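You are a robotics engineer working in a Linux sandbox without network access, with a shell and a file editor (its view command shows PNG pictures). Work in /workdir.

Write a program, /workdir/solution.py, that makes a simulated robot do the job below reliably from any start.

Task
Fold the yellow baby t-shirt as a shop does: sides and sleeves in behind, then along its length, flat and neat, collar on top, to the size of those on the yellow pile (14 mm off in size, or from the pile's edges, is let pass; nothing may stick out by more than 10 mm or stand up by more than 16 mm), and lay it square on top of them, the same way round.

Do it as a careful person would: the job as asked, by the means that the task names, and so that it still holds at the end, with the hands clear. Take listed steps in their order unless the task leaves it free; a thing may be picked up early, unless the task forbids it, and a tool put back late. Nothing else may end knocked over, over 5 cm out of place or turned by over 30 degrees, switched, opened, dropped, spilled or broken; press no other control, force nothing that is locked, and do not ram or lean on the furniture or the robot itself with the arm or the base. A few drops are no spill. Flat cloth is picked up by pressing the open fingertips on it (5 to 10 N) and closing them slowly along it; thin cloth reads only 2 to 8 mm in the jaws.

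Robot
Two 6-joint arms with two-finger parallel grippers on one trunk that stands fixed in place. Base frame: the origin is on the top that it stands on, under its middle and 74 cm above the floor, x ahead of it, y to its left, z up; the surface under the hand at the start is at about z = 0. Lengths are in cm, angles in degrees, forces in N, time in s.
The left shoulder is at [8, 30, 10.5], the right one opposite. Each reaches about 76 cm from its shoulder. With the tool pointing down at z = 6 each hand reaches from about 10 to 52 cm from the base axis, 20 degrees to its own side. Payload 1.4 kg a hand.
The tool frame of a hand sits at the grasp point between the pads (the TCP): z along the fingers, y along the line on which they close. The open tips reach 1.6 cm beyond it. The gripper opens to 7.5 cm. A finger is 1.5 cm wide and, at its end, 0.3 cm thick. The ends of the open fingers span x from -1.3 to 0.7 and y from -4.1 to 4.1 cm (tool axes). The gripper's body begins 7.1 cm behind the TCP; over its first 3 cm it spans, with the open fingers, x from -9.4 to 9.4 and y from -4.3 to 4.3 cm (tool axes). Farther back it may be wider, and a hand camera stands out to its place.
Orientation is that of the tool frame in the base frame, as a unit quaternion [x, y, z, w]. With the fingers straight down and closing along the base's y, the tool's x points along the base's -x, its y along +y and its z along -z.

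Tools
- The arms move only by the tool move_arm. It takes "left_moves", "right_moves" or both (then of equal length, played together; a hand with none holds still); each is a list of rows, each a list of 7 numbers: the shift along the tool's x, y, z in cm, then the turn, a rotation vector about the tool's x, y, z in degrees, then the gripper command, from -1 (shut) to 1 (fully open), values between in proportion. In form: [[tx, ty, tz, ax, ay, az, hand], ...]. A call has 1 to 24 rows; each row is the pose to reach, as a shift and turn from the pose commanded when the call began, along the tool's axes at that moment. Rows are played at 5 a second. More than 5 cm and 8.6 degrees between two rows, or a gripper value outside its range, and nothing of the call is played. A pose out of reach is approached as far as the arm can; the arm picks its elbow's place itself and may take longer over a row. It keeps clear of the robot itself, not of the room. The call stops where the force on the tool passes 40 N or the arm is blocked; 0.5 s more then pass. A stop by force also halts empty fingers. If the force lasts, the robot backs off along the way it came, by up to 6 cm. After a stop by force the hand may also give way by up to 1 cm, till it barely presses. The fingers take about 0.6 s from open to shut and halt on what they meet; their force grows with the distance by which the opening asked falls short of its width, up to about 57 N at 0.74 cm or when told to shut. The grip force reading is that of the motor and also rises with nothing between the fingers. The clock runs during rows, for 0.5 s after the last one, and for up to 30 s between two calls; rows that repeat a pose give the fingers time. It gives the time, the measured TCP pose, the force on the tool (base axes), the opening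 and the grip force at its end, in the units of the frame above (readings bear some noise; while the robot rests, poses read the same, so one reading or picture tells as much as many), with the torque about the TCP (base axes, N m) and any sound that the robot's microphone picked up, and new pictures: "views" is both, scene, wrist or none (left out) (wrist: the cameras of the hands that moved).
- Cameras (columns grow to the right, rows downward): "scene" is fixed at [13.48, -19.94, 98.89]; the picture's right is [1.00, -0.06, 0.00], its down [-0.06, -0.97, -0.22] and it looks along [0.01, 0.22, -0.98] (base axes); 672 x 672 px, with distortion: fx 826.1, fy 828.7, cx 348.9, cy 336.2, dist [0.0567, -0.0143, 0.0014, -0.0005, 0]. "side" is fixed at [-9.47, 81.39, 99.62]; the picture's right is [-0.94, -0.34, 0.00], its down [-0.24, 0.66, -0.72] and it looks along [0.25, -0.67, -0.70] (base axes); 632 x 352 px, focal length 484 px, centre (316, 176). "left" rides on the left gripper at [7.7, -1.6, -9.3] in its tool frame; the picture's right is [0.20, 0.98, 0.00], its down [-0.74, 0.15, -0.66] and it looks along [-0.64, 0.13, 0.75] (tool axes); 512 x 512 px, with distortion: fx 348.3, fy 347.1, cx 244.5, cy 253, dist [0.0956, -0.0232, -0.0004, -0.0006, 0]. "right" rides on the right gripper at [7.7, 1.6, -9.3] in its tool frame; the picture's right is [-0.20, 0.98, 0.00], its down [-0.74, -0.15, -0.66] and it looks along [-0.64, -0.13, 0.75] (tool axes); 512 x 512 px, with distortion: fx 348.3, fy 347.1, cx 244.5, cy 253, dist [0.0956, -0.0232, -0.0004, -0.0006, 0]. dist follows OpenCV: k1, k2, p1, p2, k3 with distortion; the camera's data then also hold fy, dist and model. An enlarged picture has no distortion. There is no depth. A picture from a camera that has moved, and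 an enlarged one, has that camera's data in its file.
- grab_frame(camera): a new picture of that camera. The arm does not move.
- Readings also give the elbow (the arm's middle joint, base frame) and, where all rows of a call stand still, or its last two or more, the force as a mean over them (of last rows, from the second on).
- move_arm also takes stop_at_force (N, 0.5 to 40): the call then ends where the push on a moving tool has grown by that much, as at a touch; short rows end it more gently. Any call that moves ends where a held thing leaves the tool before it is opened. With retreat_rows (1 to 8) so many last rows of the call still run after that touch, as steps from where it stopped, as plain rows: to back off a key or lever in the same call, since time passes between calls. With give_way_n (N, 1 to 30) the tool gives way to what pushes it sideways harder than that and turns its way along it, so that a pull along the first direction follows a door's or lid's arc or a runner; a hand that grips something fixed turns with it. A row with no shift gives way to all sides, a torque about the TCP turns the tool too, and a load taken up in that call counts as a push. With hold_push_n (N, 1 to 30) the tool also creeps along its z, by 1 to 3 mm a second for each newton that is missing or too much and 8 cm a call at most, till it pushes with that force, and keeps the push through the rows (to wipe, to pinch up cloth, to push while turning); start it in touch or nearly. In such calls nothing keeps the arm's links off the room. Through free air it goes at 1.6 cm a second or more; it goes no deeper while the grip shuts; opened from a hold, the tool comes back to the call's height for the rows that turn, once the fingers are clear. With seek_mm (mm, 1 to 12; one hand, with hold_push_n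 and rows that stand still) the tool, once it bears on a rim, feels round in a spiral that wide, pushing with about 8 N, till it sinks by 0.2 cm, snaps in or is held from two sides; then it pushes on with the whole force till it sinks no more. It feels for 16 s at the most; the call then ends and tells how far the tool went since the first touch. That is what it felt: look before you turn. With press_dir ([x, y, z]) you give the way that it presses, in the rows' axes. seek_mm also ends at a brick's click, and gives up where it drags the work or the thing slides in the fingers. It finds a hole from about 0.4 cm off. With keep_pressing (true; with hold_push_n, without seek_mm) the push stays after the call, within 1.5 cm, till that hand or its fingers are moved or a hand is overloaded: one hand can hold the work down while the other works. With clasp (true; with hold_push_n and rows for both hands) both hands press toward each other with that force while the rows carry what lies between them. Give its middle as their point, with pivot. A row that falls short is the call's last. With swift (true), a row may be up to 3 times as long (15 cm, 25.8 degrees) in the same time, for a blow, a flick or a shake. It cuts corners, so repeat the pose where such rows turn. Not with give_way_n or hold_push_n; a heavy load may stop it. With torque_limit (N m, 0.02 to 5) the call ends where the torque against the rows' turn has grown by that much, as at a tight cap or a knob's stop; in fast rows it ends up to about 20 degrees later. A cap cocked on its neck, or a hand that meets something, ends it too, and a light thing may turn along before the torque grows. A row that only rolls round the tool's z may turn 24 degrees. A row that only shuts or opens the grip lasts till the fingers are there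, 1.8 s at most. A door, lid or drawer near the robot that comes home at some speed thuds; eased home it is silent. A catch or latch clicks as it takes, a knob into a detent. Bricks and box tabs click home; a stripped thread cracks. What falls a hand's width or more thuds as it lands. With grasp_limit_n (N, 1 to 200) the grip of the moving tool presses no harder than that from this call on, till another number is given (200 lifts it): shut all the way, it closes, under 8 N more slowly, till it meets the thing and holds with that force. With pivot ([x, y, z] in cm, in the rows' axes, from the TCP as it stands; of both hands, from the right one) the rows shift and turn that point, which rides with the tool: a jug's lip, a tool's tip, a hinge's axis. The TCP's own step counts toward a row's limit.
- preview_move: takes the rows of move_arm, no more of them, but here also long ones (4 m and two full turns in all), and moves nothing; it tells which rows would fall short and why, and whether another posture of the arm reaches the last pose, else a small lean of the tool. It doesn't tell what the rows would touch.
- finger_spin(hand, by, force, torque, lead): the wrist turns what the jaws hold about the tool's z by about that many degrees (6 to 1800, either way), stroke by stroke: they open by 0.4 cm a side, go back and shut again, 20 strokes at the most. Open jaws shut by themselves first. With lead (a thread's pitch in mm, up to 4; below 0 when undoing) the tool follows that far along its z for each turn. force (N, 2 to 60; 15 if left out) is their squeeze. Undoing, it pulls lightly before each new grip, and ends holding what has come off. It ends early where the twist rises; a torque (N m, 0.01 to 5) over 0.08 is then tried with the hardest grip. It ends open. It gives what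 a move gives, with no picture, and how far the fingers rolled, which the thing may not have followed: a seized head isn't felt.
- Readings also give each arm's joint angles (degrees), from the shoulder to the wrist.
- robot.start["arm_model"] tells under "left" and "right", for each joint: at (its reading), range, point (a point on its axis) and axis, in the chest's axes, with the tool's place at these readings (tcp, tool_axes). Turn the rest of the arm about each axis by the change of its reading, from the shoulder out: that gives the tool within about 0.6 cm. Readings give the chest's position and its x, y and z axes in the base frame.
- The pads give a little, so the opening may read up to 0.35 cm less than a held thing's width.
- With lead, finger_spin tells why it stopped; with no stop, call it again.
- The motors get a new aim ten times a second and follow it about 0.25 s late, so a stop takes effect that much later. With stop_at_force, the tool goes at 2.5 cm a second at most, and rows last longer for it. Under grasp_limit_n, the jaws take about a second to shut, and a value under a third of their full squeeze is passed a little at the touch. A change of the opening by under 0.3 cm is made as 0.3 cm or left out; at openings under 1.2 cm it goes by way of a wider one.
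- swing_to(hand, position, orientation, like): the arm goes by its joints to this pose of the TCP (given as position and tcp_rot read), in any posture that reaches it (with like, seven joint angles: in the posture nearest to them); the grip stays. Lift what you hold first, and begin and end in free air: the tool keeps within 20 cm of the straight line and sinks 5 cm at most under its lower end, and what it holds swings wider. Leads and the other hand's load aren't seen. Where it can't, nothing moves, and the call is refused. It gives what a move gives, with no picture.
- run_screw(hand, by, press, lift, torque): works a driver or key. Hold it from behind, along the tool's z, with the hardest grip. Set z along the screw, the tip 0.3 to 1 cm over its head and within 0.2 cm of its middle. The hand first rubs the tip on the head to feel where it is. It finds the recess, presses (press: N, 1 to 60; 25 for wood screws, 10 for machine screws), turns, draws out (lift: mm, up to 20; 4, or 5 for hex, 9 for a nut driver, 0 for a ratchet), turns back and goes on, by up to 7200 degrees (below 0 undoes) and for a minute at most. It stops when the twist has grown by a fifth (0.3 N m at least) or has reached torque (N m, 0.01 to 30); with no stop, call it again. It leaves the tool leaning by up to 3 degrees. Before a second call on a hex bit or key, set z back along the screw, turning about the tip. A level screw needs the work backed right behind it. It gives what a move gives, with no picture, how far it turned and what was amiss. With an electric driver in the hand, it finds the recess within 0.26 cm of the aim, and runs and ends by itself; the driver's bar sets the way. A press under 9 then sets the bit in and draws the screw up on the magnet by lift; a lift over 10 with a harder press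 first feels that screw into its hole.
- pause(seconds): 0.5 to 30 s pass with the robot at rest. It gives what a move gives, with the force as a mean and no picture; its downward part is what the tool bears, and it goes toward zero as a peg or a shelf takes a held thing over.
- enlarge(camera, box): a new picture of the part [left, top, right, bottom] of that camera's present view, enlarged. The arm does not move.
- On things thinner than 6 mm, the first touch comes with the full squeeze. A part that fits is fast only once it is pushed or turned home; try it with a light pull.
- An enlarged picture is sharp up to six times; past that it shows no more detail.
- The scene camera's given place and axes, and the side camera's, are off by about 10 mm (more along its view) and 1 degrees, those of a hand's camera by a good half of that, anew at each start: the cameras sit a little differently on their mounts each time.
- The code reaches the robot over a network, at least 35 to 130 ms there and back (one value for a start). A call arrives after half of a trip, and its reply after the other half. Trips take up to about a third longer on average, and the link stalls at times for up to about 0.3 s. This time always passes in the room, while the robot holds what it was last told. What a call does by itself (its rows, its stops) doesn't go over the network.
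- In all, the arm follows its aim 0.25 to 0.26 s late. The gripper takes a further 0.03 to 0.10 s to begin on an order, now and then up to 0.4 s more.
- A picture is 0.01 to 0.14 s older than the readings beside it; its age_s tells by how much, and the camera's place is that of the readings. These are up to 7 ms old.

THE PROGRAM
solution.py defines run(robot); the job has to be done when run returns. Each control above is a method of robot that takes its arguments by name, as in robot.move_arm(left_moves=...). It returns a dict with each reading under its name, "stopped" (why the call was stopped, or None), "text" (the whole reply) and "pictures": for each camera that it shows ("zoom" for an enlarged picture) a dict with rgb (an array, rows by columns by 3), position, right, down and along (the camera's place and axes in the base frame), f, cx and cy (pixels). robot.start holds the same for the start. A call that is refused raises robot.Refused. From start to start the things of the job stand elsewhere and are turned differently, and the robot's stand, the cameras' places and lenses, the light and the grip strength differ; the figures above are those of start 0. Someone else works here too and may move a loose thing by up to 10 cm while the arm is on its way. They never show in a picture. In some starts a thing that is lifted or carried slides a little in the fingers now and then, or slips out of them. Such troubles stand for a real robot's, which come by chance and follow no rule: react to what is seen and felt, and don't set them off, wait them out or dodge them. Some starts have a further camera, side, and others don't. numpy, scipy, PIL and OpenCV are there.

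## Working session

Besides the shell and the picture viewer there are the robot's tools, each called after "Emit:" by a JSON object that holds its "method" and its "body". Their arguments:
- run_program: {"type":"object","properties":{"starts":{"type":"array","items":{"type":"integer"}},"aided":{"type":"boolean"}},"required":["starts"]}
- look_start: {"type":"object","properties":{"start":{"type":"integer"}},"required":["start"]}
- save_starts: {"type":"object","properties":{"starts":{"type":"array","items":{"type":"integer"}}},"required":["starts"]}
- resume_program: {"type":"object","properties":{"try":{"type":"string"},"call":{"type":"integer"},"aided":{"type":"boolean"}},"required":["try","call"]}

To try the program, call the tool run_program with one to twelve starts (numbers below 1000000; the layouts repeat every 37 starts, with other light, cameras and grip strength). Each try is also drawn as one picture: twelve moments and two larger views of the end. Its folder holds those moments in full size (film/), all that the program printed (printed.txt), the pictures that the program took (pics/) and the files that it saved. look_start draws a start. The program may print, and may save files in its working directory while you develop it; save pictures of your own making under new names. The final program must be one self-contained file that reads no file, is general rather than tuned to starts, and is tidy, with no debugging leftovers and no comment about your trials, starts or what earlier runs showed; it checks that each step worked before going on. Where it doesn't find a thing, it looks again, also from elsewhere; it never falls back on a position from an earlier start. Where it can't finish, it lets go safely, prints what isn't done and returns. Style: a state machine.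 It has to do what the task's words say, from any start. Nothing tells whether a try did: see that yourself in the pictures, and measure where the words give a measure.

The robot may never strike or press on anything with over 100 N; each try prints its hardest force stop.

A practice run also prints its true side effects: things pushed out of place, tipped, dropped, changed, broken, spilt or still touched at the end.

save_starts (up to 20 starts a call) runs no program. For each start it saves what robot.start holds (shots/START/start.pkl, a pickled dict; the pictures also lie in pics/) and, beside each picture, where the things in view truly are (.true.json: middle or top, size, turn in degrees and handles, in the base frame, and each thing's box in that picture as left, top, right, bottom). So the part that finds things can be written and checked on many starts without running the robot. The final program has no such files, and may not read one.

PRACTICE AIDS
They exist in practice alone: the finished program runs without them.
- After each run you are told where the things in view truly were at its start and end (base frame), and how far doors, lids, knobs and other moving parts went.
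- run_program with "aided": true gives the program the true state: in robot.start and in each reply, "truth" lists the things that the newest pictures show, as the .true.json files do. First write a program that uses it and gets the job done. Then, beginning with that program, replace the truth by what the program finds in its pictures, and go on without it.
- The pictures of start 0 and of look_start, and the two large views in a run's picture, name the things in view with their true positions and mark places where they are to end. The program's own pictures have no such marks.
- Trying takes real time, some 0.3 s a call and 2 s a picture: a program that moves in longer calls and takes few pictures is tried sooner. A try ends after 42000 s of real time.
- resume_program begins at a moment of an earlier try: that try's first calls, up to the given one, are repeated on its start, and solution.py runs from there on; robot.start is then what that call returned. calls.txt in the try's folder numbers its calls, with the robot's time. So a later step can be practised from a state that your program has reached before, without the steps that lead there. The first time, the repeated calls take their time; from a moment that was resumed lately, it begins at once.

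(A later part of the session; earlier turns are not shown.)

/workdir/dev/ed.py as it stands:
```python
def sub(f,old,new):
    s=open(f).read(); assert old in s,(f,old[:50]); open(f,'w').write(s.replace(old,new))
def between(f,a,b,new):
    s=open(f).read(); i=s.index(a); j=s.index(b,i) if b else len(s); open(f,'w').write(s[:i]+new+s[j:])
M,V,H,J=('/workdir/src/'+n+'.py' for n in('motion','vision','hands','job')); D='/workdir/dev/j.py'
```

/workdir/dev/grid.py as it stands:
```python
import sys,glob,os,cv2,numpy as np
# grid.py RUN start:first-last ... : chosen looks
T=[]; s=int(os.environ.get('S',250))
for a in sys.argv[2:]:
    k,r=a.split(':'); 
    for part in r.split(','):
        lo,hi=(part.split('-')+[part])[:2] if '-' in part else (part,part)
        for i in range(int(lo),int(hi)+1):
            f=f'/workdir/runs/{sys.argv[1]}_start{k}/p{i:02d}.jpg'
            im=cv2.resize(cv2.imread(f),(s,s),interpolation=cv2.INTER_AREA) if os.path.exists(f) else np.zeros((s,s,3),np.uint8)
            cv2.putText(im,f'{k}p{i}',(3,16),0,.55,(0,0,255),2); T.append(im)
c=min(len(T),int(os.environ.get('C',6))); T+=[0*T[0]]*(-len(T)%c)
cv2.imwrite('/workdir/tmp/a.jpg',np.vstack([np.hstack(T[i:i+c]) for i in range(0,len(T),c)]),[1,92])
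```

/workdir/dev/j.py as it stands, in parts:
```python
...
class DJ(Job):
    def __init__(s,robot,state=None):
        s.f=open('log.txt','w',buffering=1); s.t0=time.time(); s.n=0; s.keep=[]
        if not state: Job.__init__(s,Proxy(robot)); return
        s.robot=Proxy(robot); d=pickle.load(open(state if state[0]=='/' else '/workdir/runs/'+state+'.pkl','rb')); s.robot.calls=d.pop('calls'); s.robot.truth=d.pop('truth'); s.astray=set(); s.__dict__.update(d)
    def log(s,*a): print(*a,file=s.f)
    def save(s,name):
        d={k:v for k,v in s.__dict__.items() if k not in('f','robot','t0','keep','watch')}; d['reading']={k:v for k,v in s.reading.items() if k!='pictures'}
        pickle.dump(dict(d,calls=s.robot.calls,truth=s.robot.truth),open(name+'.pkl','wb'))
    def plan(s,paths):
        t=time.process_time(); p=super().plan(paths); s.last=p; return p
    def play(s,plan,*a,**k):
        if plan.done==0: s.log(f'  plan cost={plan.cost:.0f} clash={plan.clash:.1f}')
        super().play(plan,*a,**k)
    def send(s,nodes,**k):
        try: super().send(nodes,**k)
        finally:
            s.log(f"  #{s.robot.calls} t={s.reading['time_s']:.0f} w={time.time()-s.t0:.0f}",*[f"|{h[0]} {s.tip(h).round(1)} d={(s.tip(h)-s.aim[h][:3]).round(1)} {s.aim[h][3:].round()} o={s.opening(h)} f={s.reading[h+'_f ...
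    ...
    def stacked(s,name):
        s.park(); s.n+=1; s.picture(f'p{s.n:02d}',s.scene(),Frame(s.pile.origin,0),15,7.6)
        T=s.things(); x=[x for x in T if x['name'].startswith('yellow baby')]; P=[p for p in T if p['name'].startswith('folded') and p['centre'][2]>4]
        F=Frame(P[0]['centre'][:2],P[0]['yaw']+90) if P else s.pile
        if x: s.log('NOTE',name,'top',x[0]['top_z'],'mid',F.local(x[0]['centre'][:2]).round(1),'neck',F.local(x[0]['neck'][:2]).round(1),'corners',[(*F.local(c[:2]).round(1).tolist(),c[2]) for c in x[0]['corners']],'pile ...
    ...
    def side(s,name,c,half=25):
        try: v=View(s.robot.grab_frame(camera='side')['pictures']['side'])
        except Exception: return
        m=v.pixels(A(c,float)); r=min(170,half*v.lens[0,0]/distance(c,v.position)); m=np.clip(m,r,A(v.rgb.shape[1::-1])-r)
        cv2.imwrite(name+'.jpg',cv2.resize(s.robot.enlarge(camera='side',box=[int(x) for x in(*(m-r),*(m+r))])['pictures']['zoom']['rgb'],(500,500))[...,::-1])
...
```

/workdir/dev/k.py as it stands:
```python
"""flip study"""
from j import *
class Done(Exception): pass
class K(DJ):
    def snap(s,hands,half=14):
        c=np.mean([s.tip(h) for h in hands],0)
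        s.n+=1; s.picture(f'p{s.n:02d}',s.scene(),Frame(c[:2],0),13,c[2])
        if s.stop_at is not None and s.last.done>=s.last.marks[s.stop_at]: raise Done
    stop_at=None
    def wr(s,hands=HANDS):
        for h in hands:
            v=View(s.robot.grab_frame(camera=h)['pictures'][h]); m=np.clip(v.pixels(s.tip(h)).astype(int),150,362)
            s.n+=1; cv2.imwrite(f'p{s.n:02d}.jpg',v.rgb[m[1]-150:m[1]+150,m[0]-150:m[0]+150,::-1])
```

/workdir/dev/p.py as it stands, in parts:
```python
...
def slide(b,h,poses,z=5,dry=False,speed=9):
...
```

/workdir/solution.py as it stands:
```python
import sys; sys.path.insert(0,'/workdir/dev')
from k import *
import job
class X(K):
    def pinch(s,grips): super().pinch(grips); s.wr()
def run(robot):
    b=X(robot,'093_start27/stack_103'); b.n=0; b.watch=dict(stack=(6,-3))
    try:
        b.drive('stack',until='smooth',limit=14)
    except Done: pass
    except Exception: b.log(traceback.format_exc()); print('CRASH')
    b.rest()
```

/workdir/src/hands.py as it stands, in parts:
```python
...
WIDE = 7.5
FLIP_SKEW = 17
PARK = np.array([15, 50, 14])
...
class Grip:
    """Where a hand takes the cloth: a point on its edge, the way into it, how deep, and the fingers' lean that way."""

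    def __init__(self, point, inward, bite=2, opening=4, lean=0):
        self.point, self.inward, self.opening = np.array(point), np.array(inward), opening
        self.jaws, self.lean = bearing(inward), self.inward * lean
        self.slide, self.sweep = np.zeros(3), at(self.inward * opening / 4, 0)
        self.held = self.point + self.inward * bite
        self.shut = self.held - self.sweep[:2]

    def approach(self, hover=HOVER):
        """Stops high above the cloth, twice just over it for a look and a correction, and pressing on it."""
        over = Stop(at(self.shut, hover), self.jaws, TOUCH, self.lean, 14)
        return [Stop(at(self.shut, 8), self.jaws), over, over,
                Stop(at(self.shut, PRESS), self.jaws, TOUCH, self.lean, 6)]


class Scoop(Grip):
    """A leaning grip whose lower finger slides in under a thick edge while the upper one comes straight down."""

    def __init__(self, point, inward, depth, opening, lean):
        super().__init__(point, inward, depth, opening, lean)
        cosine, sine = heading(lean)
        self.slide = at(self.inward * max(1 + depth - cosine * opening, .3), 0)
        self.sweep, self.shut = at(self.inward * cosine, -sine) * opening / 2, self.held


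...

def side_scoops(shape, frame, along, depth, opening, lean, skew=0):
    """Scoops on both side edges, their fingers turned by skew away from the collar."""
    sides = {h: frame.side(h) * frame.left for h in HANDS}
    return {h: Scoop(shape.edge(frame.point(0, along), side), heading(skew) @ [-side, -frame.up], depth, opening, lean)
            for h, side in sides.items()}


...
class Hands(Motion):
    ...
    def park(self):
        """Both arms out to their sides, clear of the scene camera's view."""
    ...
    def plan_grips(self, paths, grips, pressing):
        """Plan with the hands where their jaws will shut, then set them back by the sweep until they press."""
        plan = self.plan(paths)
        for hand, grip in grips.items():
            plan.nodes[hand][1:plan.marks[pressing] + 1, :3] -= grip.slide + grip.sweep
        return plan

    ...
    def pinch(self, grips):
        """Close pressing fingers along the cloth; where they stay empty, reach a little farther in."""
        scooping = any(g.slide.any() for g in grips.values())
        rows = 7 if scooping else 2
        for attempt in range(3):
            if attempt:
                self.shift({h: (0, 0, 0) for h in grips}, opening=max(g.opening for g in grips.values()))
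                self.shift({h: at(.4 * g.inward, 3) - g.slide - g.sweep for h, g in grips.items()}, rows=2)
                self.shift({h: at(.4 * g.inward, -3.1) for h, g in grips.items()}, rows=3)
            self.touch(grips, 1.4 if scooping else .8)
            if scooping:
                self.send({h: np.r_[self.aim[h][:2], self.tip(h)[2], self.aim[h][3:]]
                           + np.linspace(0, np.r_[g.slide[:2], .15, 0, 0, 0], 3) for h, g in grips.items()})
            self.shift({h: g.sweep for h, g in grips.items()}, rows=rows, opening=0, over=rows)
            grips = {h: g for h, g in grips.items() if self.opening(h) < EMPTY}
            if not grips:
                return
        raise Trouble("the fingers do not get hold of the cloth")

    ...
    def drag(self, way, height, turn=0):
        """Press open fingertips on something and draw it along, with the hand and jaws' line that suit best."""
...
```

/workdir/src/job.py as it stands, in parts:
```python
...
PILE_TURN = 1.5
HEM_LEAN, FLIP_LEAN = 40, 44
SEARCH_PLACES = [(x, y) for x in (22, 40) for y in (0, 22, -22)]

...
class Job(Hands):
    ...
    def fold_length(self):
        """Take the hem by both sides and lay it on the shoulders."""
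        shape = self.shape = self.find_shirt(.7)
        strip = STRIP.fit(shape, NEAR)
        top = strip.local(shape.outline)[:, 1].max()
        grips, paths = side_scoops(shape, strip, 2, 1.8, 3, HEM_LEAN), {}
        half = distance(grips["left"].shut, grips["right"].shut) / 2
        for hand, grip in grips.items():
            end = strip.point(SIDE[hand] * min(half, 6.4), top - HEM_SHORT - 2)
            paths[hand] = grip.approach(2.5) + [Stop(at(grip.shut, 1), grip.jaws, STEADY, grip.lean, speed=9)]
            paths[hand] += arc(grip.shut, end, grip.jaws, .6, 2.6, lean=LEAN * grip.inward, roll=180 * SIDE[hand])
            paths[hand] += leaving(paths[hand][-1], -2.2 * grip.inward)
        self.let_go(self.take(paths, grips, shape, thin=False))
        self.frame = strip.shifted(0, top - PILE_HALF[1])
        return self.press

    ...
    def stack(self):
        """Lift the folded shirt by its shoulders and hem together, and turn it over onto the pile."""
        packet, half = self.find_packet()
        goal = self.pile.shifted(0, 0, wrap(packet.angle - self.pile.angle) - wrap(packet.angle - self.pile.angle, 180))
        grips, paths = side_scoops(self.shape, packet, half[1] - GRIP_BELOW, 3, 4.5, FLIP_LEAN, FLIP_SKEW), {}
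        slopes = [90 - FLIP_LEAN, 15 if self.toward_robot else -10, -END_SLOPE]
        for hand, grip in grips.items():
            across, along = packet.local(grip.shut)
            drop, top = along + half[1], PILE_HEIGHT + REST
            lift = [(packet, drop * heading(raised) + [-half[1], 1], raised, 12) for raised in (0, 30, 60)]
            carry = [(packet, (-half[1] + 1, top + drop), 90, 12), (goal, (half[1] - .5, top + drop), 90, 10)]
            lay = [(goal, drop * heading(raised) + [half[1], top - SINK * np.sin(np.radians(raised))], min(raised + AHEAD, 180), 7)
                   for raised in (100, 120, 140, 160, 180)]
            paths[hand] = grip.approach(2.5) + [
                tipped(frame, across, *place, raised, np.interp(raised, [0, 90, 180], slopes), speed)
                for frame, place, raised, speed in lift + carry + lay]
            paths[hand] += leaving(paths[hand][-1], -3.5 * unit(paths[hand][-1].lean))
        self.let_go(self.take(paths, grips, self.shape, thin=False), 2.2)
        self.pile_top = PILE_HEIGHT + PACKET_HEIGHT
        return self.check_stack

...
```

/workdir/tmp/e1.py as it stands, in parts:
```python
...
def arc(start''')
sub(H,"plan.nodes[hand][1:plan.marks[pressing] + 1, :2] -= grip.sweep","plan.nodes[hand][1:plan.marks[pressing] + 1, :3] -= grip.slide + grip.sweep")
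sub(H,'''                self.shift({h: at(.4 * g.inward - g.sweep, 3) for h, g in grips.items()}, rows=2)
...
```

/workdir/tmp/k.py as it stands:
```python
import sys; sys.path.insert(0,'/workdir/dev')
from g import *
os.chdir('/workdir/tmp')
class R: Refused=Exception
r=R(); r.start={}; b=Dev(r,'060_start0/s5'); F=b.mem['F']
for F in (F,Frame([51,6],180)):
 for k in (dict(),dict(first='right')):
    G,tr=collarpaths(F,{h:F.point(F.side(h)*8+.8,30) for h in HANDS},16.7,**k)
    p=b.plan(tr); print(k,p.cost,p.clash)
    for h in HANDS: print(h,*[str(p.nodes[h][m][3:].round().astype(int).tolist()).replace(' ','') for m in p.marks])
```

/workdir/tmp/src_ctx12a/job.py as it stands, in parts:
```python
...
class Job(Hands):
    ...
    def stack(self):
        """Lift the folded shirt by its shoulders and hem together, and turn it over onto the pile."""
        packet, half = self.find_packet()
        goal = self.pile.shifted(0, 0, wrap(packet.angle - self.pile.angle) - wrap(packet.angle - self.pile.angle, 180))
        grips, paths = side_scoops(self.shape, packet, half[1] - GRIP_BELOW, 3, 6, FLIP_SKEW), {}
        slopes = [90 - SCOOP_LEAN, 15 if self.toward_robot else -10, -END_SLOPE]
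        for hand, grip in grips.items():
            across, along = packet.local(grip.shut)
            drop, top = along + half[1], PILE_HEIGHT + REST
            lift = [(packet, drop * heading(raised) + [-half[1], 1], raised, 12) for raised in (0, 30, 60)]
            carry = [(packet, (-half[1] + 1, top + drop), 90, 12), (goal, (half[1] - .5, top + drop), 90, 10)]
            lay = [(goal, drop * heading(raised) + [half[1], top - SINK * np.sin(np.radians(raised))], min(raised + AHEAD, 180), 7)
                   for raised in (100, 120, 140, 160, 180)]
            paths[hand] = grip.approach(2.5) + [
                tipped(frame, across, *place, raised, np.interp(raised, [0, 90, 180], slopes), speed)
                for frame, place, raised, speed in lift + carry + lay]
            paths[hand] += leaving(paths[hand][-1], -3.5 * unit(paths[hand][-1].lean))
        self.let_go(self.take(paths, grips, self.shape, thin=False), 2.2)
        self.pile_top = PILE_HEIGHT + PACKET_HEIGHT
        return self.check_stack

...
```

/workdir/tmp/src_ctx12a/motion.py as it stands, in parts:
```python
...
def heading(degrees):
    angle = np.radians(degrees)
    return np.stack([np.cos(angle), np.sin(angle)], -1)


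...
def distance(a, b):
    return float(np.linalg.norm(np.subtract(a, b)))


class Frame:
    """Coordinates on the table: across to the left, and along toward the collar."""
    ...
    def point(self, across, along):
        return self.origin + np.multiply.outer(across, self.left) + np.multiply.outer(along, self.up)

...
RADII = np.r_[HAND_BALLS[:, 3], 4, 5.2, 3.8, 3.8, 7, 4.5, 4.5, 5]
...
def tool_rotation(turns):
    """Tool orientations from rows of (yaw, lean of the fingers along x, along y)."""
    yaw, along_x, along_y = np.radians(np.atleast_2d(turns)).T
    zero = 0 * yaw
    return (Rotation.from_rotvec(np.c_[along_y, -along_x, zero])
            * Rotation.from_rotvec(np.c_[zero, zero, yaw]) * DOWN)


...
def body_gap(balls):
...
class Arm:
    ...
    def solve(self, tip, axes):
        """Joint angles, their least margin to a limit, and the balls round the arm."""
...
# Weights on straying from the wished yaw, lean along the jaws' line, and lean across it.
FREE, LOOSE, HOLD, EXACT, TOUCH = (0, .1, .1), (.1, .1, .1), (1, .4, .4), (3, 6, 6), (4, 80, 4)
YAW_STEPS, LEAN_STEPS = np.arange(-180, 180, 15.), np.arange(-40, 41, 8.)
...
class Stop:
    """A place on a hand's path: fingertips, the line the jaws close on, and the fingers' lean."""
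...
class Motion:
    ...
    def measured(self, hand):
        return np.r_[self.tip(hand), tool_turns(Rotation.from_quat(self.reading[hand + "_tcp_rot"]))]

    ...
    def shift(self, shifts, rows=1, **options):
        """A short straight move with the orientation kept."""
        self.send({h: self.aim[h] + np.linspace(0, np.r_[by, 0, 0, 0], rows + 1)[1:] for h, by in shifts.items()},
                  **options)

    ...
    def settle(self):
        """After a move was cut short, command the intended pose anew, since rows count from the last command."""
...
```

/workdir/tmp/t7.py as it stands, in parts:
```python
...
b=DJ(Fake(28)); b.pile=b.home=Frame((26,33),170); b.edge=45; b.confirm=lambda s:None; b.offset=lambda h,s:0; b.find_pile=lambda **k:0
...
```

View /workdir/tmp/a.jpg

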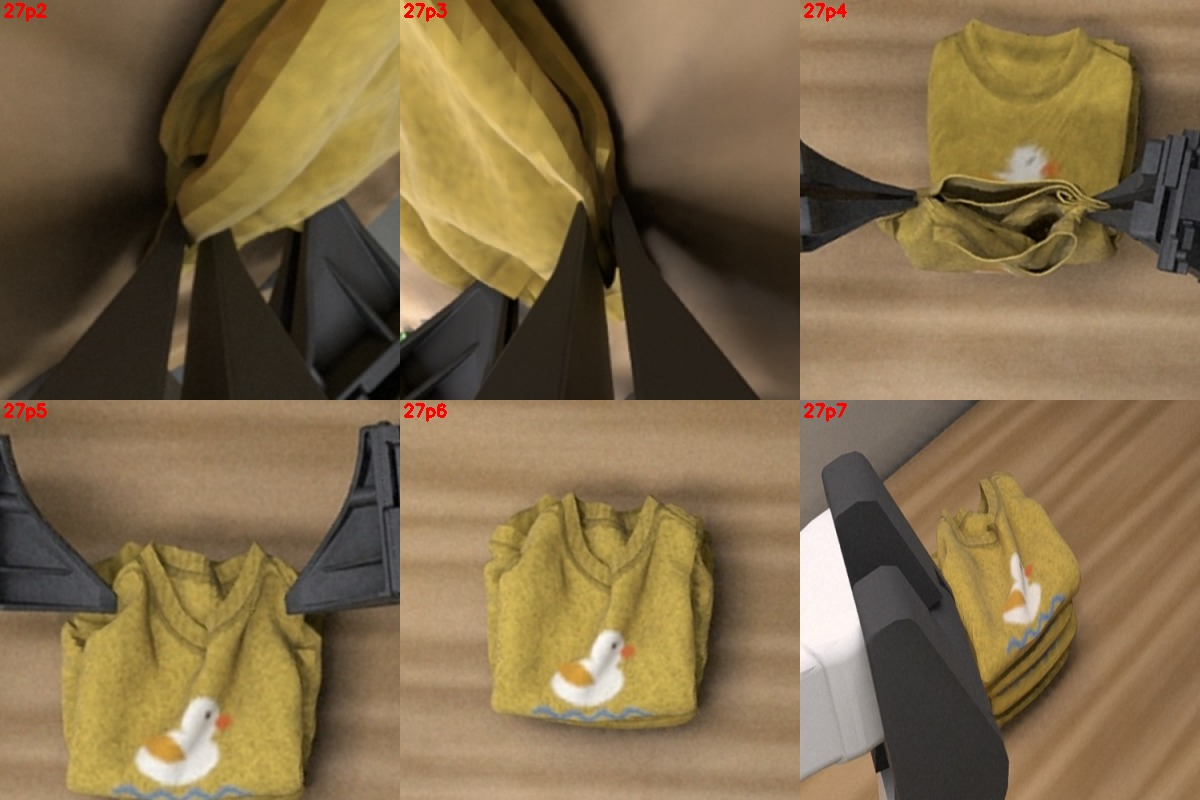

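```bash
cd /workdir && python3 - <<'E'
import sys; sys.path.insert(0,'/workdir/dev')
from ed import *
sub(M,'FREE, LOOSE, HOLD, EXACT, TOUCH = (0, .1, .1), (.1, .1, .1), (1, .4, .4), (3, 6, 6), (4, 80, 4)','FREE, LOOSE, HOLD, EXACT = (0, .1, .1), (.1, .1, .1), (1, .4, .4), (3, 6, 6)\nTOUCH, LEVEL = (4, 80, 4), (150, 20, 400)')
sub(H,'''how deep, and the fingers' lean that way."""

''','''how deep, and the fingers' lean that way."""

    firm = TOUCH

''')
sub(H,'over = Stop(at(self.shut, hover), self.jaws, TOUCH, self.lean, 14)','over = Stop(at(self.shut, hover), self.jaws, self.firm, self.lean, 14)')
sub(H,'Stop(at(self.shut, PRESS), self.jaws, TOUCH, self.lean, 6)]','Stop(at(self.shut, PRESS), self.jaws, self.firm, self.lean, 6)]')
sub(H,'''comes straight down."""

''','''comes straight down."""

    firm = LEVEL

''')
E
sed -i 's/b.watch=dict(stack=(6,-3))/b.watch=dict(stack=(6,-3))/' solution.py
```

```text
(no output)
```

Emit:
{"method": "resume_program", "body": {"try": "093_start27", "call": 103, "aided": true}}

```text
start 27: the program ran to its end; ended at 329 s after 24 calls; force stops 3, the hardest at 40 N; side effects: tee pile was pushed out of place; picture: runs/097_start27/film.png
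truly, at the start (base frame, cm): yellow baby t-shirt middle [17.8, 2.9, 1.7], its own corners (two of the hem, then the upper outer ends) [[21.2, 5.6, 0.2], [17.1, 5.1, 0.2], [19.8, -7.1, 0.2], [11.0, 6.1, 1.2]], the middle of its top edge [20.7, 11.2, 0.3], 35% lying open; folded baby t-shirt middle [31.0, -23.9, 5.0], turned -124.0 degrees; folded baby t-shirt middle [30.6, -24.7, 3.0], turned -123.0 degrees; folded baby t-shirt middle [31.4, -24.3, 1.0], turned -125.0 degrees
truly, at the end (base frame, cm): yellow baby t-shirt middle [19.2, -1.1, 1.0], its own corners (two of the hem, then the upper outer ends) [[13.2, 3.5, 1.2], [12.6, -5.8, 1.0], [16.6, 2.3, 1.9], [14.1, -2.5, 0.9]], the middle of its top edge [9.7, -2.4, 0.2], 31% lying open; folded baby t-shirt middle [37.9, 0.3, 5.0], turned -93.0 degrees; folded baby t-shirt middle [38.0, -0.7, 3.0], turned -92.0 degrees; camomile sample pack middle [24.5, 54.5, 1.2], turned -88.0 degrees; folded baby t-shirt middle [38.6, -0.3, 1.0], turned -95.0 degrees; rose sample pack middle [15.0, 54.5, 1.2], turned -95.0 degrees
truly, parts that move: teal sample box inner wall turns from 90 (shut) to 0 (open) degrees: -0 at the start, -0 to -0 on the way, -0 at the end; teal sample box wall top turns from 90 (shut) to 0 (open) degrees: -0 at the start, -0 to -0 on the way, -0 at the end; teal sample box front wall turns from 90 (shut) to 0 (open) degrees: -0 at the start, -0 to -0 on the way, -0 at the end; teal sample box right front ear turns from 90 (shut) to 0 (open) degrees: -0 at the start, -0 to -0 on the way, -0 at the end
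TROUBLE stack stopped in row 4 (left hand): the force on the tool passed its limit at 40 N (th
TROUBLE stack stopped in row 4 (left hand): the force on the tool passed its limit at 40 N (th
TROUBLE stack stopped in row 4 (right hand): the force on the tool passed its limit at 40 N (t
```

```bash
cd /workdir && grep '#\|NOTE\|STATE\|plan' runs/097_start27/log.txt | cut -c1-200 | head -18; S=400 C=3 python3 dev/grid.py 097 27:2-7
```

```text
STATE stack call 103
NOTE K [17.7 18.5] -181
  plan cost=82 clash=-0.4
  #106 t=282 w=11 |l [13.3  6.7  4.1] d=[-0.1  0.1  0. ] [-164.   12.  -42.] o=4.49 f=1.2 |r [13.  -8.9  4.1] d=[-0. -0.  0.] [162.  14.  42.] o=4.49 f=0.1
  plan cost=64 clash=-0.4
  #108 t=284 w=18 |l [13.3  6.9  1.1] d=[0. 0. 0.] [-164.   12.  -35.] o=4.49 f=1.4 |r [13.  -8.2  2.6] d=[0. 0. 0.] [162.  14.  37.] o=4.49 f=1.1
  #109 t=285 w=23 |l [13.3  6.9  1.1] d=[ 0. -0.  0.] [-164.   12.  -35.] o=3.99 f=0.4 |r [13.  -8.2  2.5] d=[-0.1  0.  -0. ] [162.  14.  37.] o=3.99 f=2.5
STATE stack call 109
  plan cost=4 clash=-1.7
  #110 t=291 w=32 |l [15.1 49.9 13.7] d=[ 0.1 -0.1 -0.3] [-24.   1.  10.] o=3.99 f=-3.4 |r [ 15.3 -50.1  13.9] d=[ 0.3 -0.1 -0.1] [ 24.   1. -10.] o=3.99 f=0.7
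NOTE K [17.7 18.4] -181
  plan cost=82 clash=-0.4
  #115 t=302 w=42 |l [13.4  6.5  4.1] d=[-0.1 -0.1  0.1] [-164.   12.  -42.] o=4.49 f=2.1 |r [13.1 -8.9  4.1] d=[-0.1 -0.   0. ] [162.  14.  42.] o=4.49 f=3.0
  plan cost=64 clash=-0.4
  #117 t=304 w=48 |l [13.6  6.8  1.1] d=[0. 0. 0.] [-164.   12.  -35.] o=4.49 f=-1.0 |r [13.2 -8.6  2.6] d=[0. 0. 0.] [162.  14.  37.] o=4.49 f=1.2
  #118 t=305 w=53 |l [13.5  6.8  1.1] d=[-0. -0.  0.] [-164.   12.  -35.] o=3.99 f=0.4 |r [13.2 -8.9  2.2] d=[-0.  -0.2 -0.4] [162.  14.  37.] o=3.99 f=0.8
STATE stack call 118
  plan cost=4 clash=-1.7
```

View /workdir/tmp/a.jpg

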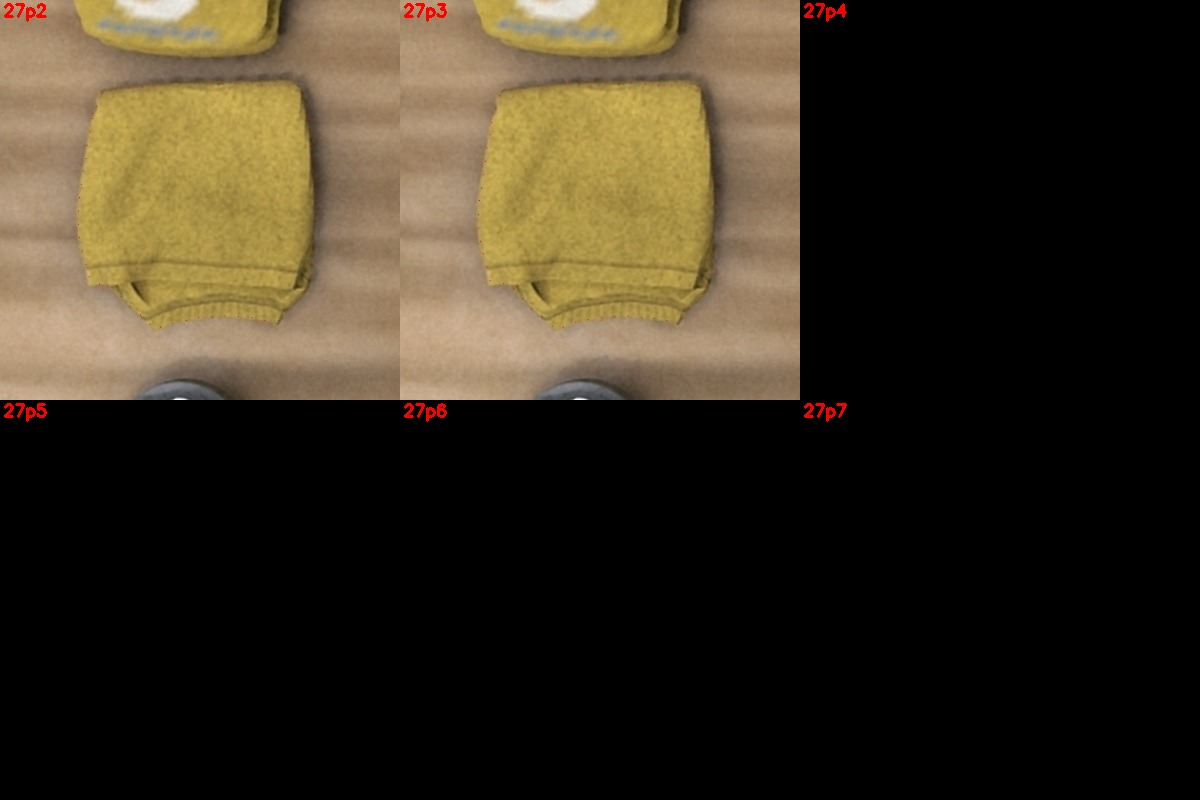

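```bash
cd /workdir && grep TROUBLE runs/097_start27/log.txt | cut -c1-600; tail -n 26 runs/097_start27/calls.txt | cut -c1-160 | head -10; cat > tmp/t13.py <<'E'
from t7 import *
import motion
for x in (13.3,15,17):
  for lean in (28,36,44):
    for z in (-.8,.8):
      n=np.r_[x,6.7-2,z,-164,*(lean*heading(-74))]; a,m,B=b.arm['left'].solve(n[:3],tool_rotation(n[3:]).as_matrix())
      under=(B[:,2:12,2]-RADII[2:12])[0]
      print(x,lean,z,a[0].round(),'margin',m.round(),'body',body_gap(B).round(1),'under',under.min().round(1),under.argmin()+2)
print(b.arm['left'].range)
E
cd tmp/dry && PYTHONPATH=$PYTHONPATH:/workdir/tmp python3 ../t13.py
```

```text
TROUBLE stopped in row 4 (left hand): the force on the tool passed its limit at 40 N (the readings are from after the stop); the commanded pose is now the measured one
TROUBLE stopped in row 4 (left hand): the force on the tool passed its limit at 40 N (the readings are from after the stop); the commanded pose is now the measured one
TROUBLE stopped in row 4 (right hand): the force on the tool passed its limit at 40 N (the readings are from after the stop); the commanded pose is now the measured one
102 269.9 s grab_frame
103 270.5 s grab_frame
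104 270.7 s grab_frame
105 277.2 s move_arm
106 281.9 s move_arm
107 282.0 s grab_frame
108 284.1 s move_arm
109 285.2 s move_arm
110 291.1 s move_arm
111 292.0 s swing_to
13.3 28 -0.8 [ 88. -18. 155.  16.  96. -78.] margin [20.] body [0.3] under 3.0 3
13.3 28 0.8 [ 88. -21. 152.  21.  96. -78.] margin [23.] body [1.] under 4.6 3
13.3 36 -0.8 [ 90. -23. 163.   6.  99. -77.] margin [12.] body [0.6] under 1.9 3
13.3 36 0.8 [ 90. -27. 160.  12.  99. -77.] margin [15.] body [1.3] under 3.5 3
13.3 44 -0.8 [ 92. -27. 171.  -7. 102. -77.] margin [4.] body [-0.6] under 0.7 3
13.3 44 0.8 [ 92. -32. 168.   1. 102. -77.] margin [7.] body [0.3] under 2.3 3
15 28 -0.8 [ 82. -18. 155.  15.  94. -83.] margin [20.] body [1.7] under 3.0 3
15 28 0.8 [ 82. -21. 152.  21.  94. -83.] margin [23.] body [2.4] under 4.6 3
15 36 -0.8 [ 84. -23. 163.   5.  96. -82.] margin [12.] body [1.9] under 1.9 3
15 36 0.8 [ 84. -27. 160.  11.  96. -82.] margin [15.] body [2.5] under 3.5 3
15 44 -0.8 [ 85. -27. 171.  -8.  98. -82.] margin [4.] body [-0.7] under 0.7 3
15 44 0.8 [ 85. -32. 168.  -0.  98. -82.] margin [7.] body [0.2] under 2.3 3
17 28 -0.8 [ 76. -17. 154.  15.  91. -88.] margin [21.] body [3.5] under 3.0 3
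17 28 0.8 [ 76. -20. 152.  20.  91. -88.] margin [23.] body [4.] under 4.6 3
17 36 -0.8 [ 77. -22. 162.   4.  92. -88.] margin [13.] body [3.1] under 1.9 3
17 36 0.8 [ 77. -26. 160.  10.  92. -88.] margin [15.] body [4.] under 3.5 3
17 44 -0.8 [ 77. -25. 171.  -9.  92. -88.] margin [4.] body [-0.5] under 0.7 3
17 44 0.8 [ 77. -30. 168.  -1.  92. -88.] margin [7.] body [0.4] under 2.3 3
[[-148.  173.]
 [ -88.  118.]
 [   2.  175.]
 [ -88.   88.]
 [   2.  178.]
 [-118.  118.]]
```

```bash
cd /workdir && python3 - <<'E'
import sys; sys.path.insert(0,'/workdir/dev')
from ed import *
sub(M,'(150, 20, 400)','(150, 200, 400)')
sub(H,'''    def __init__(self, point, inward, depth, opening, lean):
        super().__init__(point, inward, depth, opening, lean)
        cosine, sine = heading(lean)
        self.slide = at(self.inward * max(1 + depth - cosine * opening, .3), 0)
''','''    def __init__(self, point, inward, depth):
        cosine, sine = heading(SCOOP_LEAN)
        opening = (depth + 1.2) / cosine
        super().__init__(point, inward, depth, opening, SCOOP_LEAN)
''')
sub(H,'def side_scoops(shape, frame, along, depth, opening, lean, skew=0):','def side_scoops(shape, frame, along, depth, skew=0):')
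sub(H,'[-side, -frame.up], depth, opening, lean)','[-side, -frame.up], depth)')
sub(H,'FLIP_SKEW = 17','SCOOP_LEAN, FLIP_SKEW = 34, 17')
sub(H,'self.slide, self.sweep = np.zeros(3), at(self.inward * opening / 4, 0)','self.sweep = at(self.inward * opening / 4, 0)')
sub(H,'-= grip.slide + grip.sweep','-= grip.sweep')
sub(H,'3) - g.slide - g.sweep','3) - g.sweep')
sub(H,'scooping = any(g.slide.any() for g in grips.values())','scooping = any(isinstance(g, Scoop) for g in grips.values())')
sub(H,'''                self.send({h: np.r_[self.aim[h][:2], self.tip(h)[2], self.aim[h][3:]]
                           + np.linspace(0, np.r_[g.slide[:2], .15, 0, 0, 0], 3) for h, g in grips.items()})
''','''                self.shift({h: (0, 0, self.tip(h)[2] + .15 - self.aim[h][2]) for h in grips}, rows=2)
''')
sub(J,'side_scoops(shape, strip, 2, 1.8, 3, HEM_LEAN)','side_scoops(shape, strip, 2, 1.8)')
sub(J,'GRIP_BELOW, 3, 4.5, FLIP_LEAN, FLIP_SKEW)','GRIP_BELOW, 3, FLIP_SKEW)')
sub(J,'[90 - FLIP_LEAN,','[90 - SCOOP_LEAN,')
sub(J,'\nHEM_LEAN, FLIP_LEAN = 40, 44','')
E
cat >> dev/j.py <<'E'
    def rest(s):
        try: s.park()
        except Trouble: pass
E
sed -i 's/b.watch=dict(stack=(6,-3))/b.watch=dict(stack=(6,-3))/' solution.py
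```

```text
(no output)
```

Emit:
{"method": "resume_program", "body": {"try": "093_start27", "call": 103, "aided": true}}

```text
start 27: the program ran to its end; ended at 306 s after 20 calls; force stops 0; side effects: tee pile was pushed out of place; picture: runs/098_start27/film.png
truly, at the start (base frame, cm): yellow baby t-shirt middle [17.8, 2.9, 1.7], its own corners (two of the hem, then the upper outer ends) [[21.2, 5.6, 0.2], [17.1, 5.1, 0.2], [19.8, -7.1, 0.2], [11.0, 6.1, 1.2]], the middle of its top edge [20.7, 11.2, 0.3], 35% lying open; folded baby t-shirt middle [31.0, -23.9, 5.0], turned -124.0 degrees; folded baby t-shirt middle [30.6, -24.7, 3.0], turned -123.0 degrees; folded baby t-shirt middle [31.4, -24.3, 1.0], turned -125.0 degrees
truly, at the end (base frame, cm): yellow baby t-shirt middle [36.0, 0.2, 7.4], its own corners (two of the hem, then the upper outer ends) [[41.3, 4.2, 8.3], [43.0, -4.2, 7.2], [38.2, 3.6, 6.5], [39.2, -2.2, 7.7]], the middle of its top edge [44.8, -1.3, 8.4], 28% lying open; rose sample pack middle [15.0, 54.5, 1.2], turned -95.0 degrees; camomile sample pack middle [24.5, 54.5, 1.2], turned -88.0 degrees
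truly, parts that move: teal sample box inner wall turns from 90 (shut) to 0 (open) degrees: -0 at the start, -0 to -0 on the way, -0 at the end; teal sample box wall top turns from 90 (shut) to 0 (open) degrees: -0 at the start, -0 to -0 on the way, -0 at the end; teal sample box front wall turns from 90 (shut) to 0 (open) degrees: -0 at the start, -0 to -0 on the way, -0 at the end; teal sample box right front ear turns from 90 (shut) to 0 (open) degrees: -0 at the start, -0 to -0 on the way, -0 at the end; teal sample box left side turns from 90 (shut) to 0 (open) degrees: 0 at the start, 0 to 0 on the way, 0 at the end
```

```bash
cd /workdir && grep '#\|NOTE\|STATE\|plan' runs/098_start27/log.txt | cut -c1-200 | sed -n 3,18p; S=400 C=3 python3 dev/grid.py 098 27:2-7
```

```text
  plan cost=48 clash=-0.9
  #106 t=282 w=11 |l [13.4  6.4  4. ] d=[-0.1  0.1  0.1] [-164.    9.  -33.] o=5.1 f=1.0 |r [13.2 -8.5  4. ] d=[0. 0. 0.] [162.  11.  32.] o=5.1 f=0.6
  plan cost=35 clash=-0.9
  #108 t=284 w=18 |l [13.3  6.2  1.2] d=[-0.2 -0.2  0.5] [-164.    9.  -33.] o=5.1 f=4.0 |r [13.2 -8.6  2. ] d=[ 0.  -0.1  1.3] [162.  11.  32.] o=5.1 f=23.9
  #109 t=285 w=19 |l [13.4  6.3  0.9] d=[-0.1 -0.1  1.2] [-164.    9.  -33.] o=5.1 f=16.1
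  #110 t=286 w=20 |l [13.4  6.2  1.2] d=[-0.  -0.1  0.1] [-164.    9.  -33.] o=5.1 f=-2.7 |r [13.2 -8.6  2.2] d=[0.  0.  0.1] [162.  11.  32.] o=5.1 f=1.2
  #111 t=288 w=36 |l [14.1  4.   0.1] d=[ 0.1 -0.4  0.5] [-164.    9.  -33.] o=0.55 f=2.6 |r [14.1 -6.1  1.3] d=[0.3 0.5 0.6] [162.  11.  32.] o=0.64 f=2.2
  #114 t=293 w=85 |l [29.3  5.5 20.4] d=[ 0.  -0.  -0.1] [-85.  10. -73.] o=0.33 f=-1.4 |r [28.7 -5.3 20.6] d=[-0.1  0.1  0. ] [80. 17. 71.] o=0.61 f=3.3
  #116 t=298 w=146 |l [42.2  4.8  7.7] d=[ 0.1 -0.1  0.5] [-20.  -1. -78.] o=0.29 f=3.0 |r [41.8 -5.9  7.4] d=[0.1 0.1 0.2] [14. -2. 72.] o=0.61 f=1.7
  #118 t=299 w=162 |l [42.1  4.8  7.5] d=[-0.1 -0.1  0.3] [-20.  -1. -78.] o=2.18 f=0.6 |r [41.7 -5.9  7.3] d=[0.  0.1 0.1] [14. -2. 72.] o=2.2 f=-0.3
  #119 t=300 w=177 |l [44.2 10.5 12.9] d=[ 0.1 -0.  -0.3] [-20.  15. -49.] o=2.18 f=-0.9 |r [ 43.1 -11.7  12.9] d=[-0.   0.1 -0.3] [14. 12. 50.] o=2.21 f=-2.7
STATE check_stack call 119
  plan cost=1 clash=-1.7
  #120 t=305 w=182 |l [15.3 50.  13.9] d=[ 0.3 -0.  -0.1] [66.  9.  2.] o=2.18 f=2.6 |r [ 15.1 -49.9  14.1] d=[0.1 0.1 0.1] [-66.   9.  -2.] o=2.21 f=1.1
NOTE laid top 10.1 mid [ 0.2 -1.8] neck [-0.9  7.1] corners [(7.3, -9.3, 6.5), (-7.1, -8.8, 6.9), (-7.2, 6.2, 7.2), (7.9, 5.1, 9.1)] pile [37.78127583 -0.08619208] -2.638695961165155
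STATE smooth call 123
```

View /workdir/tmp/a.jpg

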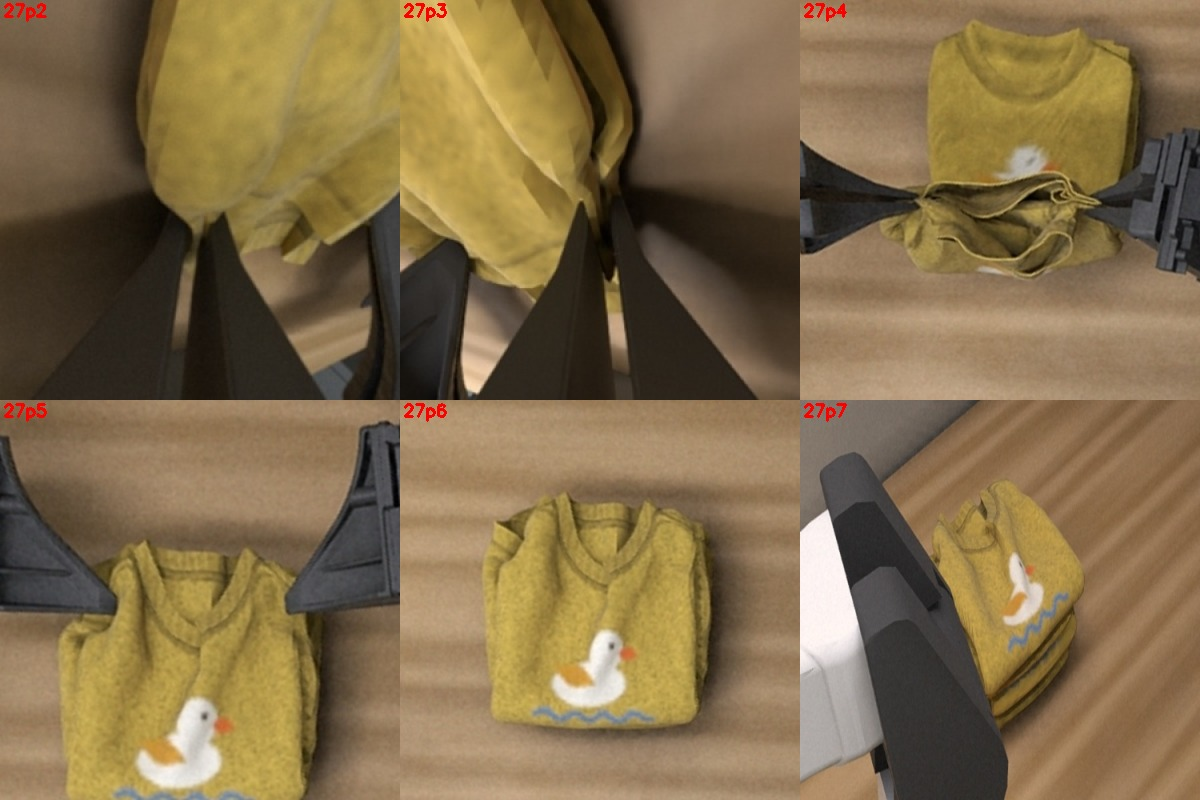

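```bash
cd /workdir && cat > solution.py <<'E'
import sys; sys.path.insert(0,'/workdir/dev')
from k import *
import job
class X(K):
    def spreadout(s,frame,alongs,z,o0=4.2):
        middle=frame.origin; hand=min(HANDS,key=lambda h:abs(distance(s.arm[h].base,middle)-30)); jaws=frame.angle+90
        path=[Stop(at(frame.point(0,alongs[0]),z+8),jaws)]
        for a in alongs: path+=[Stop(at(frame.point(0,a),z+h),jaws,TOUCH,speed=v) for h,v in((4.5,22),(0,10),(4.5,14))]
        p=s.plan({hand:path})
        for i in range(len(alongs)):
            s.play(p,2+3*i,opening=o0); s.shift({hand:(0,0,0)},rows=3,opening=7.5,over=3); s.play(p,3+3*i)
def run(robot):
    b=X(robot,'098_start27/smooth_123'); b.n=0
    try:
        b.spreadout(b.pile,(3.5,0),6.2); b.stacked('a'); b.n+=1; b.side(f'p{b.n:02d}',at(b.pile.origin,5),14)
        b.spreadout(b.pile,(5.5,-3.5,-6.5),6.2); b.stacked('b'); b.n+=1; b.side(f'p{b.n:02d}',at(b.pile.origin,5),14)
    except Done: pass
    except Exception: b.log(traceback.format_exc()); print('CRASH')
    b.go({h:[Stop((40,30*SIDE[h],16),90,HOLD,(0,0))] for h in HANDS})
E
python3 - <<'E'
s=open('/workdir/dev/j.py').read(); i=s.rindex('    def rest(s):'); open('/workdir/dev/j.py','w').write(s[:i])
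E
```

```text
(no output)
```

Emit:
{"method": "resume_program", "body": {"try": "098_start27", "call": 123, "aided": true}}

```text
start 27: the program ran to its end; ended at 356 s after 24 calls; force stops 0; side effects: tee pile was pushed out of place; picture: runs/099_start27/film.png
truly, at the start (base frame, cm): yellow baby t-shirt middle [17.8, 2.9, 1.7], its own corners (two of the hem, then the upper outer ends) [[21.2, 5.6, 0.2], [17.1, 5.1, 0.2], [19.8, -7.1, 0.2], [11.0, 6.1, 1.2]], the middle of its top edge [20.7, 11.2, 0.3], 35% lying open; folded baby t-shirt middle [31.0, -23.9, 5.0], turned -124.0 degrees; folded baby t-shirt middle [30.6, -24.7, 3.0], turned -123.0 degrees; folded baby t-shirt middle [31.4, -24.3, 1.0], turned -125.0 degrees
truly, at the end (base frame, cm): yellow baby t-shirt middle [36.2, 0.1, 7.1], its own corners (two of the hem, then the upper outer ends) [[43.0, 4.5, 7.2], [43.2, -4.9, 7.1], [38.2, 3.4, 6.5], [39.5, -2.2, 7.2]], the middle of its top edge [45.2, -1.2, 6.6], 31% lying open; folded baby t-shirt middle [37.9, 0.3, 5.0], turned -93.0 degrees; folded baby t-shirt middle [38.0, -0.7, 3.0], turned -92.0 degrees; camomile sample pack middle [24.5, 54.5, 1.2], turned -88.0 degrees; folded baby t-shirt middle [38.6, -0.3, 1.0], turned -95.0 degrees; rose sample pack middle [15.0, 54.5, 1.2], turned -95.0 degrees
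truly, parts that move: teal sample box inner wall turns from 90 (shut) to 0 (open) degrees: -0 at the start, -0 to -0 on the way, -0 at the end; teal sample box wall top turns from 90 (shut) to 0 (open) degrees: -0 at the start, -0 to -0 on the way, -0 at the end; teal sample box front wall turns from 90 (shut) to 0 (open) degrees: -0 at the start, -0 to -0 on the way, -0 at the end; teal sample box right front ear turns from 90 (shut) to 0 (open) degrees: -0 at the start, -0 to -0 on the way, -0 at the end
```

```bash
cd /workdir && grep '#\|NOTE\|STATE\|plan\|Error' runs/099_start27/log.txt | cut -c1-200 | awk 'NR<5||/NOTE/'; S=400 C=4 python3 dev/grid.py 099 27:1-4
```

```text
  plan cost=14 clash=-1.7
  #124 t=311 w=11 |r [41.2 -0.1  7. ] d=[-0.   0.1  0.8] [-3.  8.  0.] o=4.21 f=1.7
  #125 t=312 w=29 |r [41.4  0.1  7. ] d=[0.1 0.3 0.8] [-3.  8.  0.] o=7.46 f=0.5
  #126 t=313 w=39 |r [41.1 -0.2 10.2] d=[-0.2  0.1 -0.5] [-3. 16.  0.] o=7.47 f=2.6
NOTE a top 9.9 mid [ 0.2 -1.7] neck [-0.3  7.2] corners [(-7.1, -8.8, 6.9), (-7.6, 6.5, 7.0), (8.7, 5.7, 8.1), (7.9, -8.8, 6.9)] pile [37.78127583 -0.08619208] -2.638695961165155
NOTE b top 9.6 mid [ 0.1 -1.6] neck [-0.8  7.5] corners [(7.3, -9.2, 6.8), (-7.9, -8.2, 7.0), (-7.9, 6.6, 6.7), (9.0, 6.1, 7.0)] pile [37.78127583 -0.08619208] -2.638695961165155
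```

View /workdir/tmp/a.jpg

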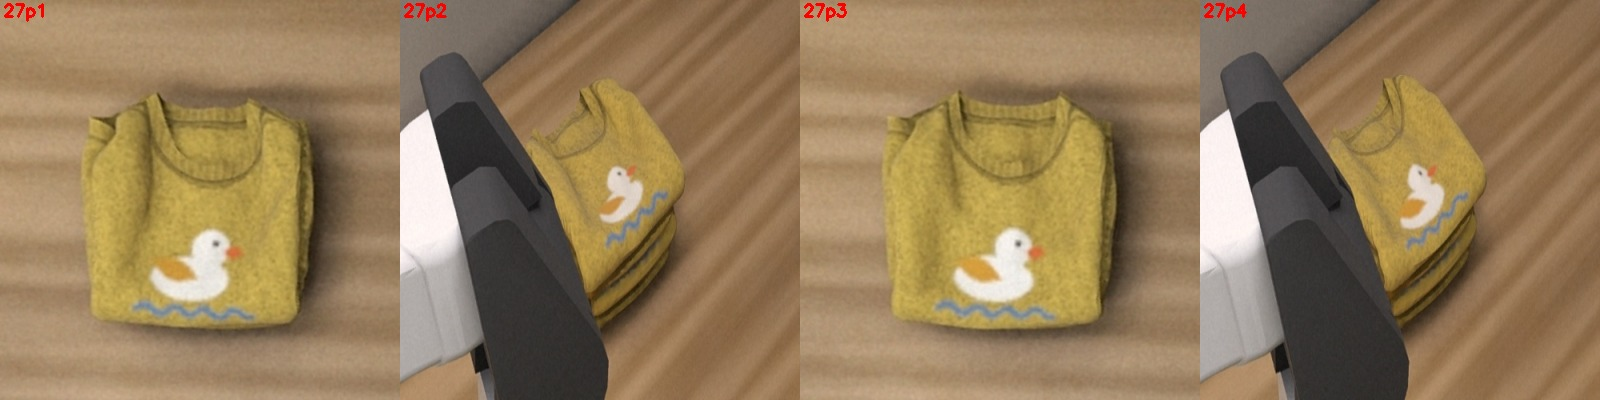

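```bash
cd /workdir && tail -n 8 runs/099_start27/calls.txt; python3 - <<'E'
s=open('/workdir/solution.py').read()
i=s.index('def run(robot)')
open('/workdir/solution.py','w').write(s[:i]+'''def run(robot):
    b=X(robot,'098_start27/smooth_123'); b.n=0
    b.reading=robot.start; b.aim={h:np.r_[40,30*SIDE[h],16,b.measured(h)[3:]] for h in HANDS}; b.grip={h:b.opening(h) for h in HANDS}; b.robot.calls=147; b.astray=set(HANDS); b.settle()
    try:
        b.dab(b.pile,[(2.4,5),(2.4,2),(2.4,-1),(2.4,-4),(2.4,-7),(-2.4,-7),(-2.4,-4),(-2.4,-1),(-2.4,2),(-2.4,5)],6.1,7.5); b.stacked('a'); b.n+=1; b.side(f'p{b.n:02d}',at(b.pile.origin,5),14); b.save(f'neat_{b.robot.calls}')
        p=b.pile; b.pile=None; b.drag([p.origin,p.origin+[-3,-8]],5.7); b.pile=Frame(p.origin+[-3,-8],p.angle); b.stacked('b'); b.n+=1; b.side(f'p{b.n:02d}',at(b.pile.origin,5),14)
    except Done: pass
    except Exception: b.log(traceback.format_exc()); print('CRASH')
    b.rest()
''')
E
```

```text
140 346.4 s move_arm
141 347.6 s move_arm
142 348.7 s move_arm
143 352.7 s move_arm
144 352.8 s grab_frame
145 353.1 s grab_frame
146 353.2 s enlarge
147 356.0 s move_arm
```

Emit:
{"method": "resume_program", "body": {"try": "099_start27", "call": 147, "aided": true}}

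```text
start 27: the program ran to its end; ended at 397 s after 17 calls; force stops 0; side effects: tee pile was pushed out of place; picture: runs/100_start27/film.png
truly, at the start (base frame, cm): yellow baby t-shirt middle [17.8, 2.9, 1.7], its own corners (two of the hem, then the upper outer ends) [[21.2, 5.6, 0.2], [17.1, 5.1, 0.2], [19.8, -7.1, 0.2], [11.0, 6.1, 1.2]], the middle of its top edge [20.7, 11.2, 0.3], 35% lying open; folded baby t-shirt middle [31.0, -23.9, 5.0], turned -124.0 degrees; folded baby t-shirt middle [30.6, -24.7, 3.0], turned -123.0 degrees; folded baby t-shirt middle [31.4, -24.3, 1.0], turned -125.0 degrees
truly, at the end (base frame, cm): yellow baby t-shirt middle [33.9, -6.6, 7.0], its own corners (two of the hem, then the upper outer ends) [[41.0, -2.1, 6.7], [40.8, -11.4, 7.1], [36.0, -3.2, 6.5], [37.4, -8.9, 7.0]], the middle of its top edge [43.1, -8.1, 6.5], 30% lying open; folded baby t-shirt middle [35.8, -5.5, 5.0], turned -93.0 degrees; folded baby t-shirt middle [35.9, -6.4, 3.0], turned -92.0 degrees; folded baby t-shirt middle [36.5, -6.0, 1.0], turned -95.0 degrees; camomile sample pack middle [24.5, 54.5, 1.2], turned -88.0 degrees; rose sample pack middle [15.0, 54.5, 1.2], turned -95.0 degrees
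truly, parts that move: teal sample box inner wall turns from 90 (shut) to 0 (open) degrees: -0 at the start, -0 to -0 on the way, -0 at the end; teal sample box wall top turns from 90 (shut) to 0 (open) degrees: -0 at the start, -0 to -0 on the way, -0 at the end; teal sample box front wall turns from 90 (shut) to 0 (open) degrees: -0 at the start, -0 to -0 on the way, -0 at the end; teal sample box left front ear turns from 90 (shut) to 0 (open) degrees: -0 at the start, -0 to -0 on the way, -0 at the end; teal sample box right front ear turns from 90 (shut) to 0 (open) degrees: -0 at the start, -0 to -0 on the way, -0 at the end; teal sample box left side turns from 90 (shut) to 0 (open) degrees: 0 at the start, 0 to 0 on the way, 0 at the end; teal sample box right side turns from 90 (shut) to 0 (open) degrees: 0 at the start, 0 to 0 on the way, 0 at the end
```

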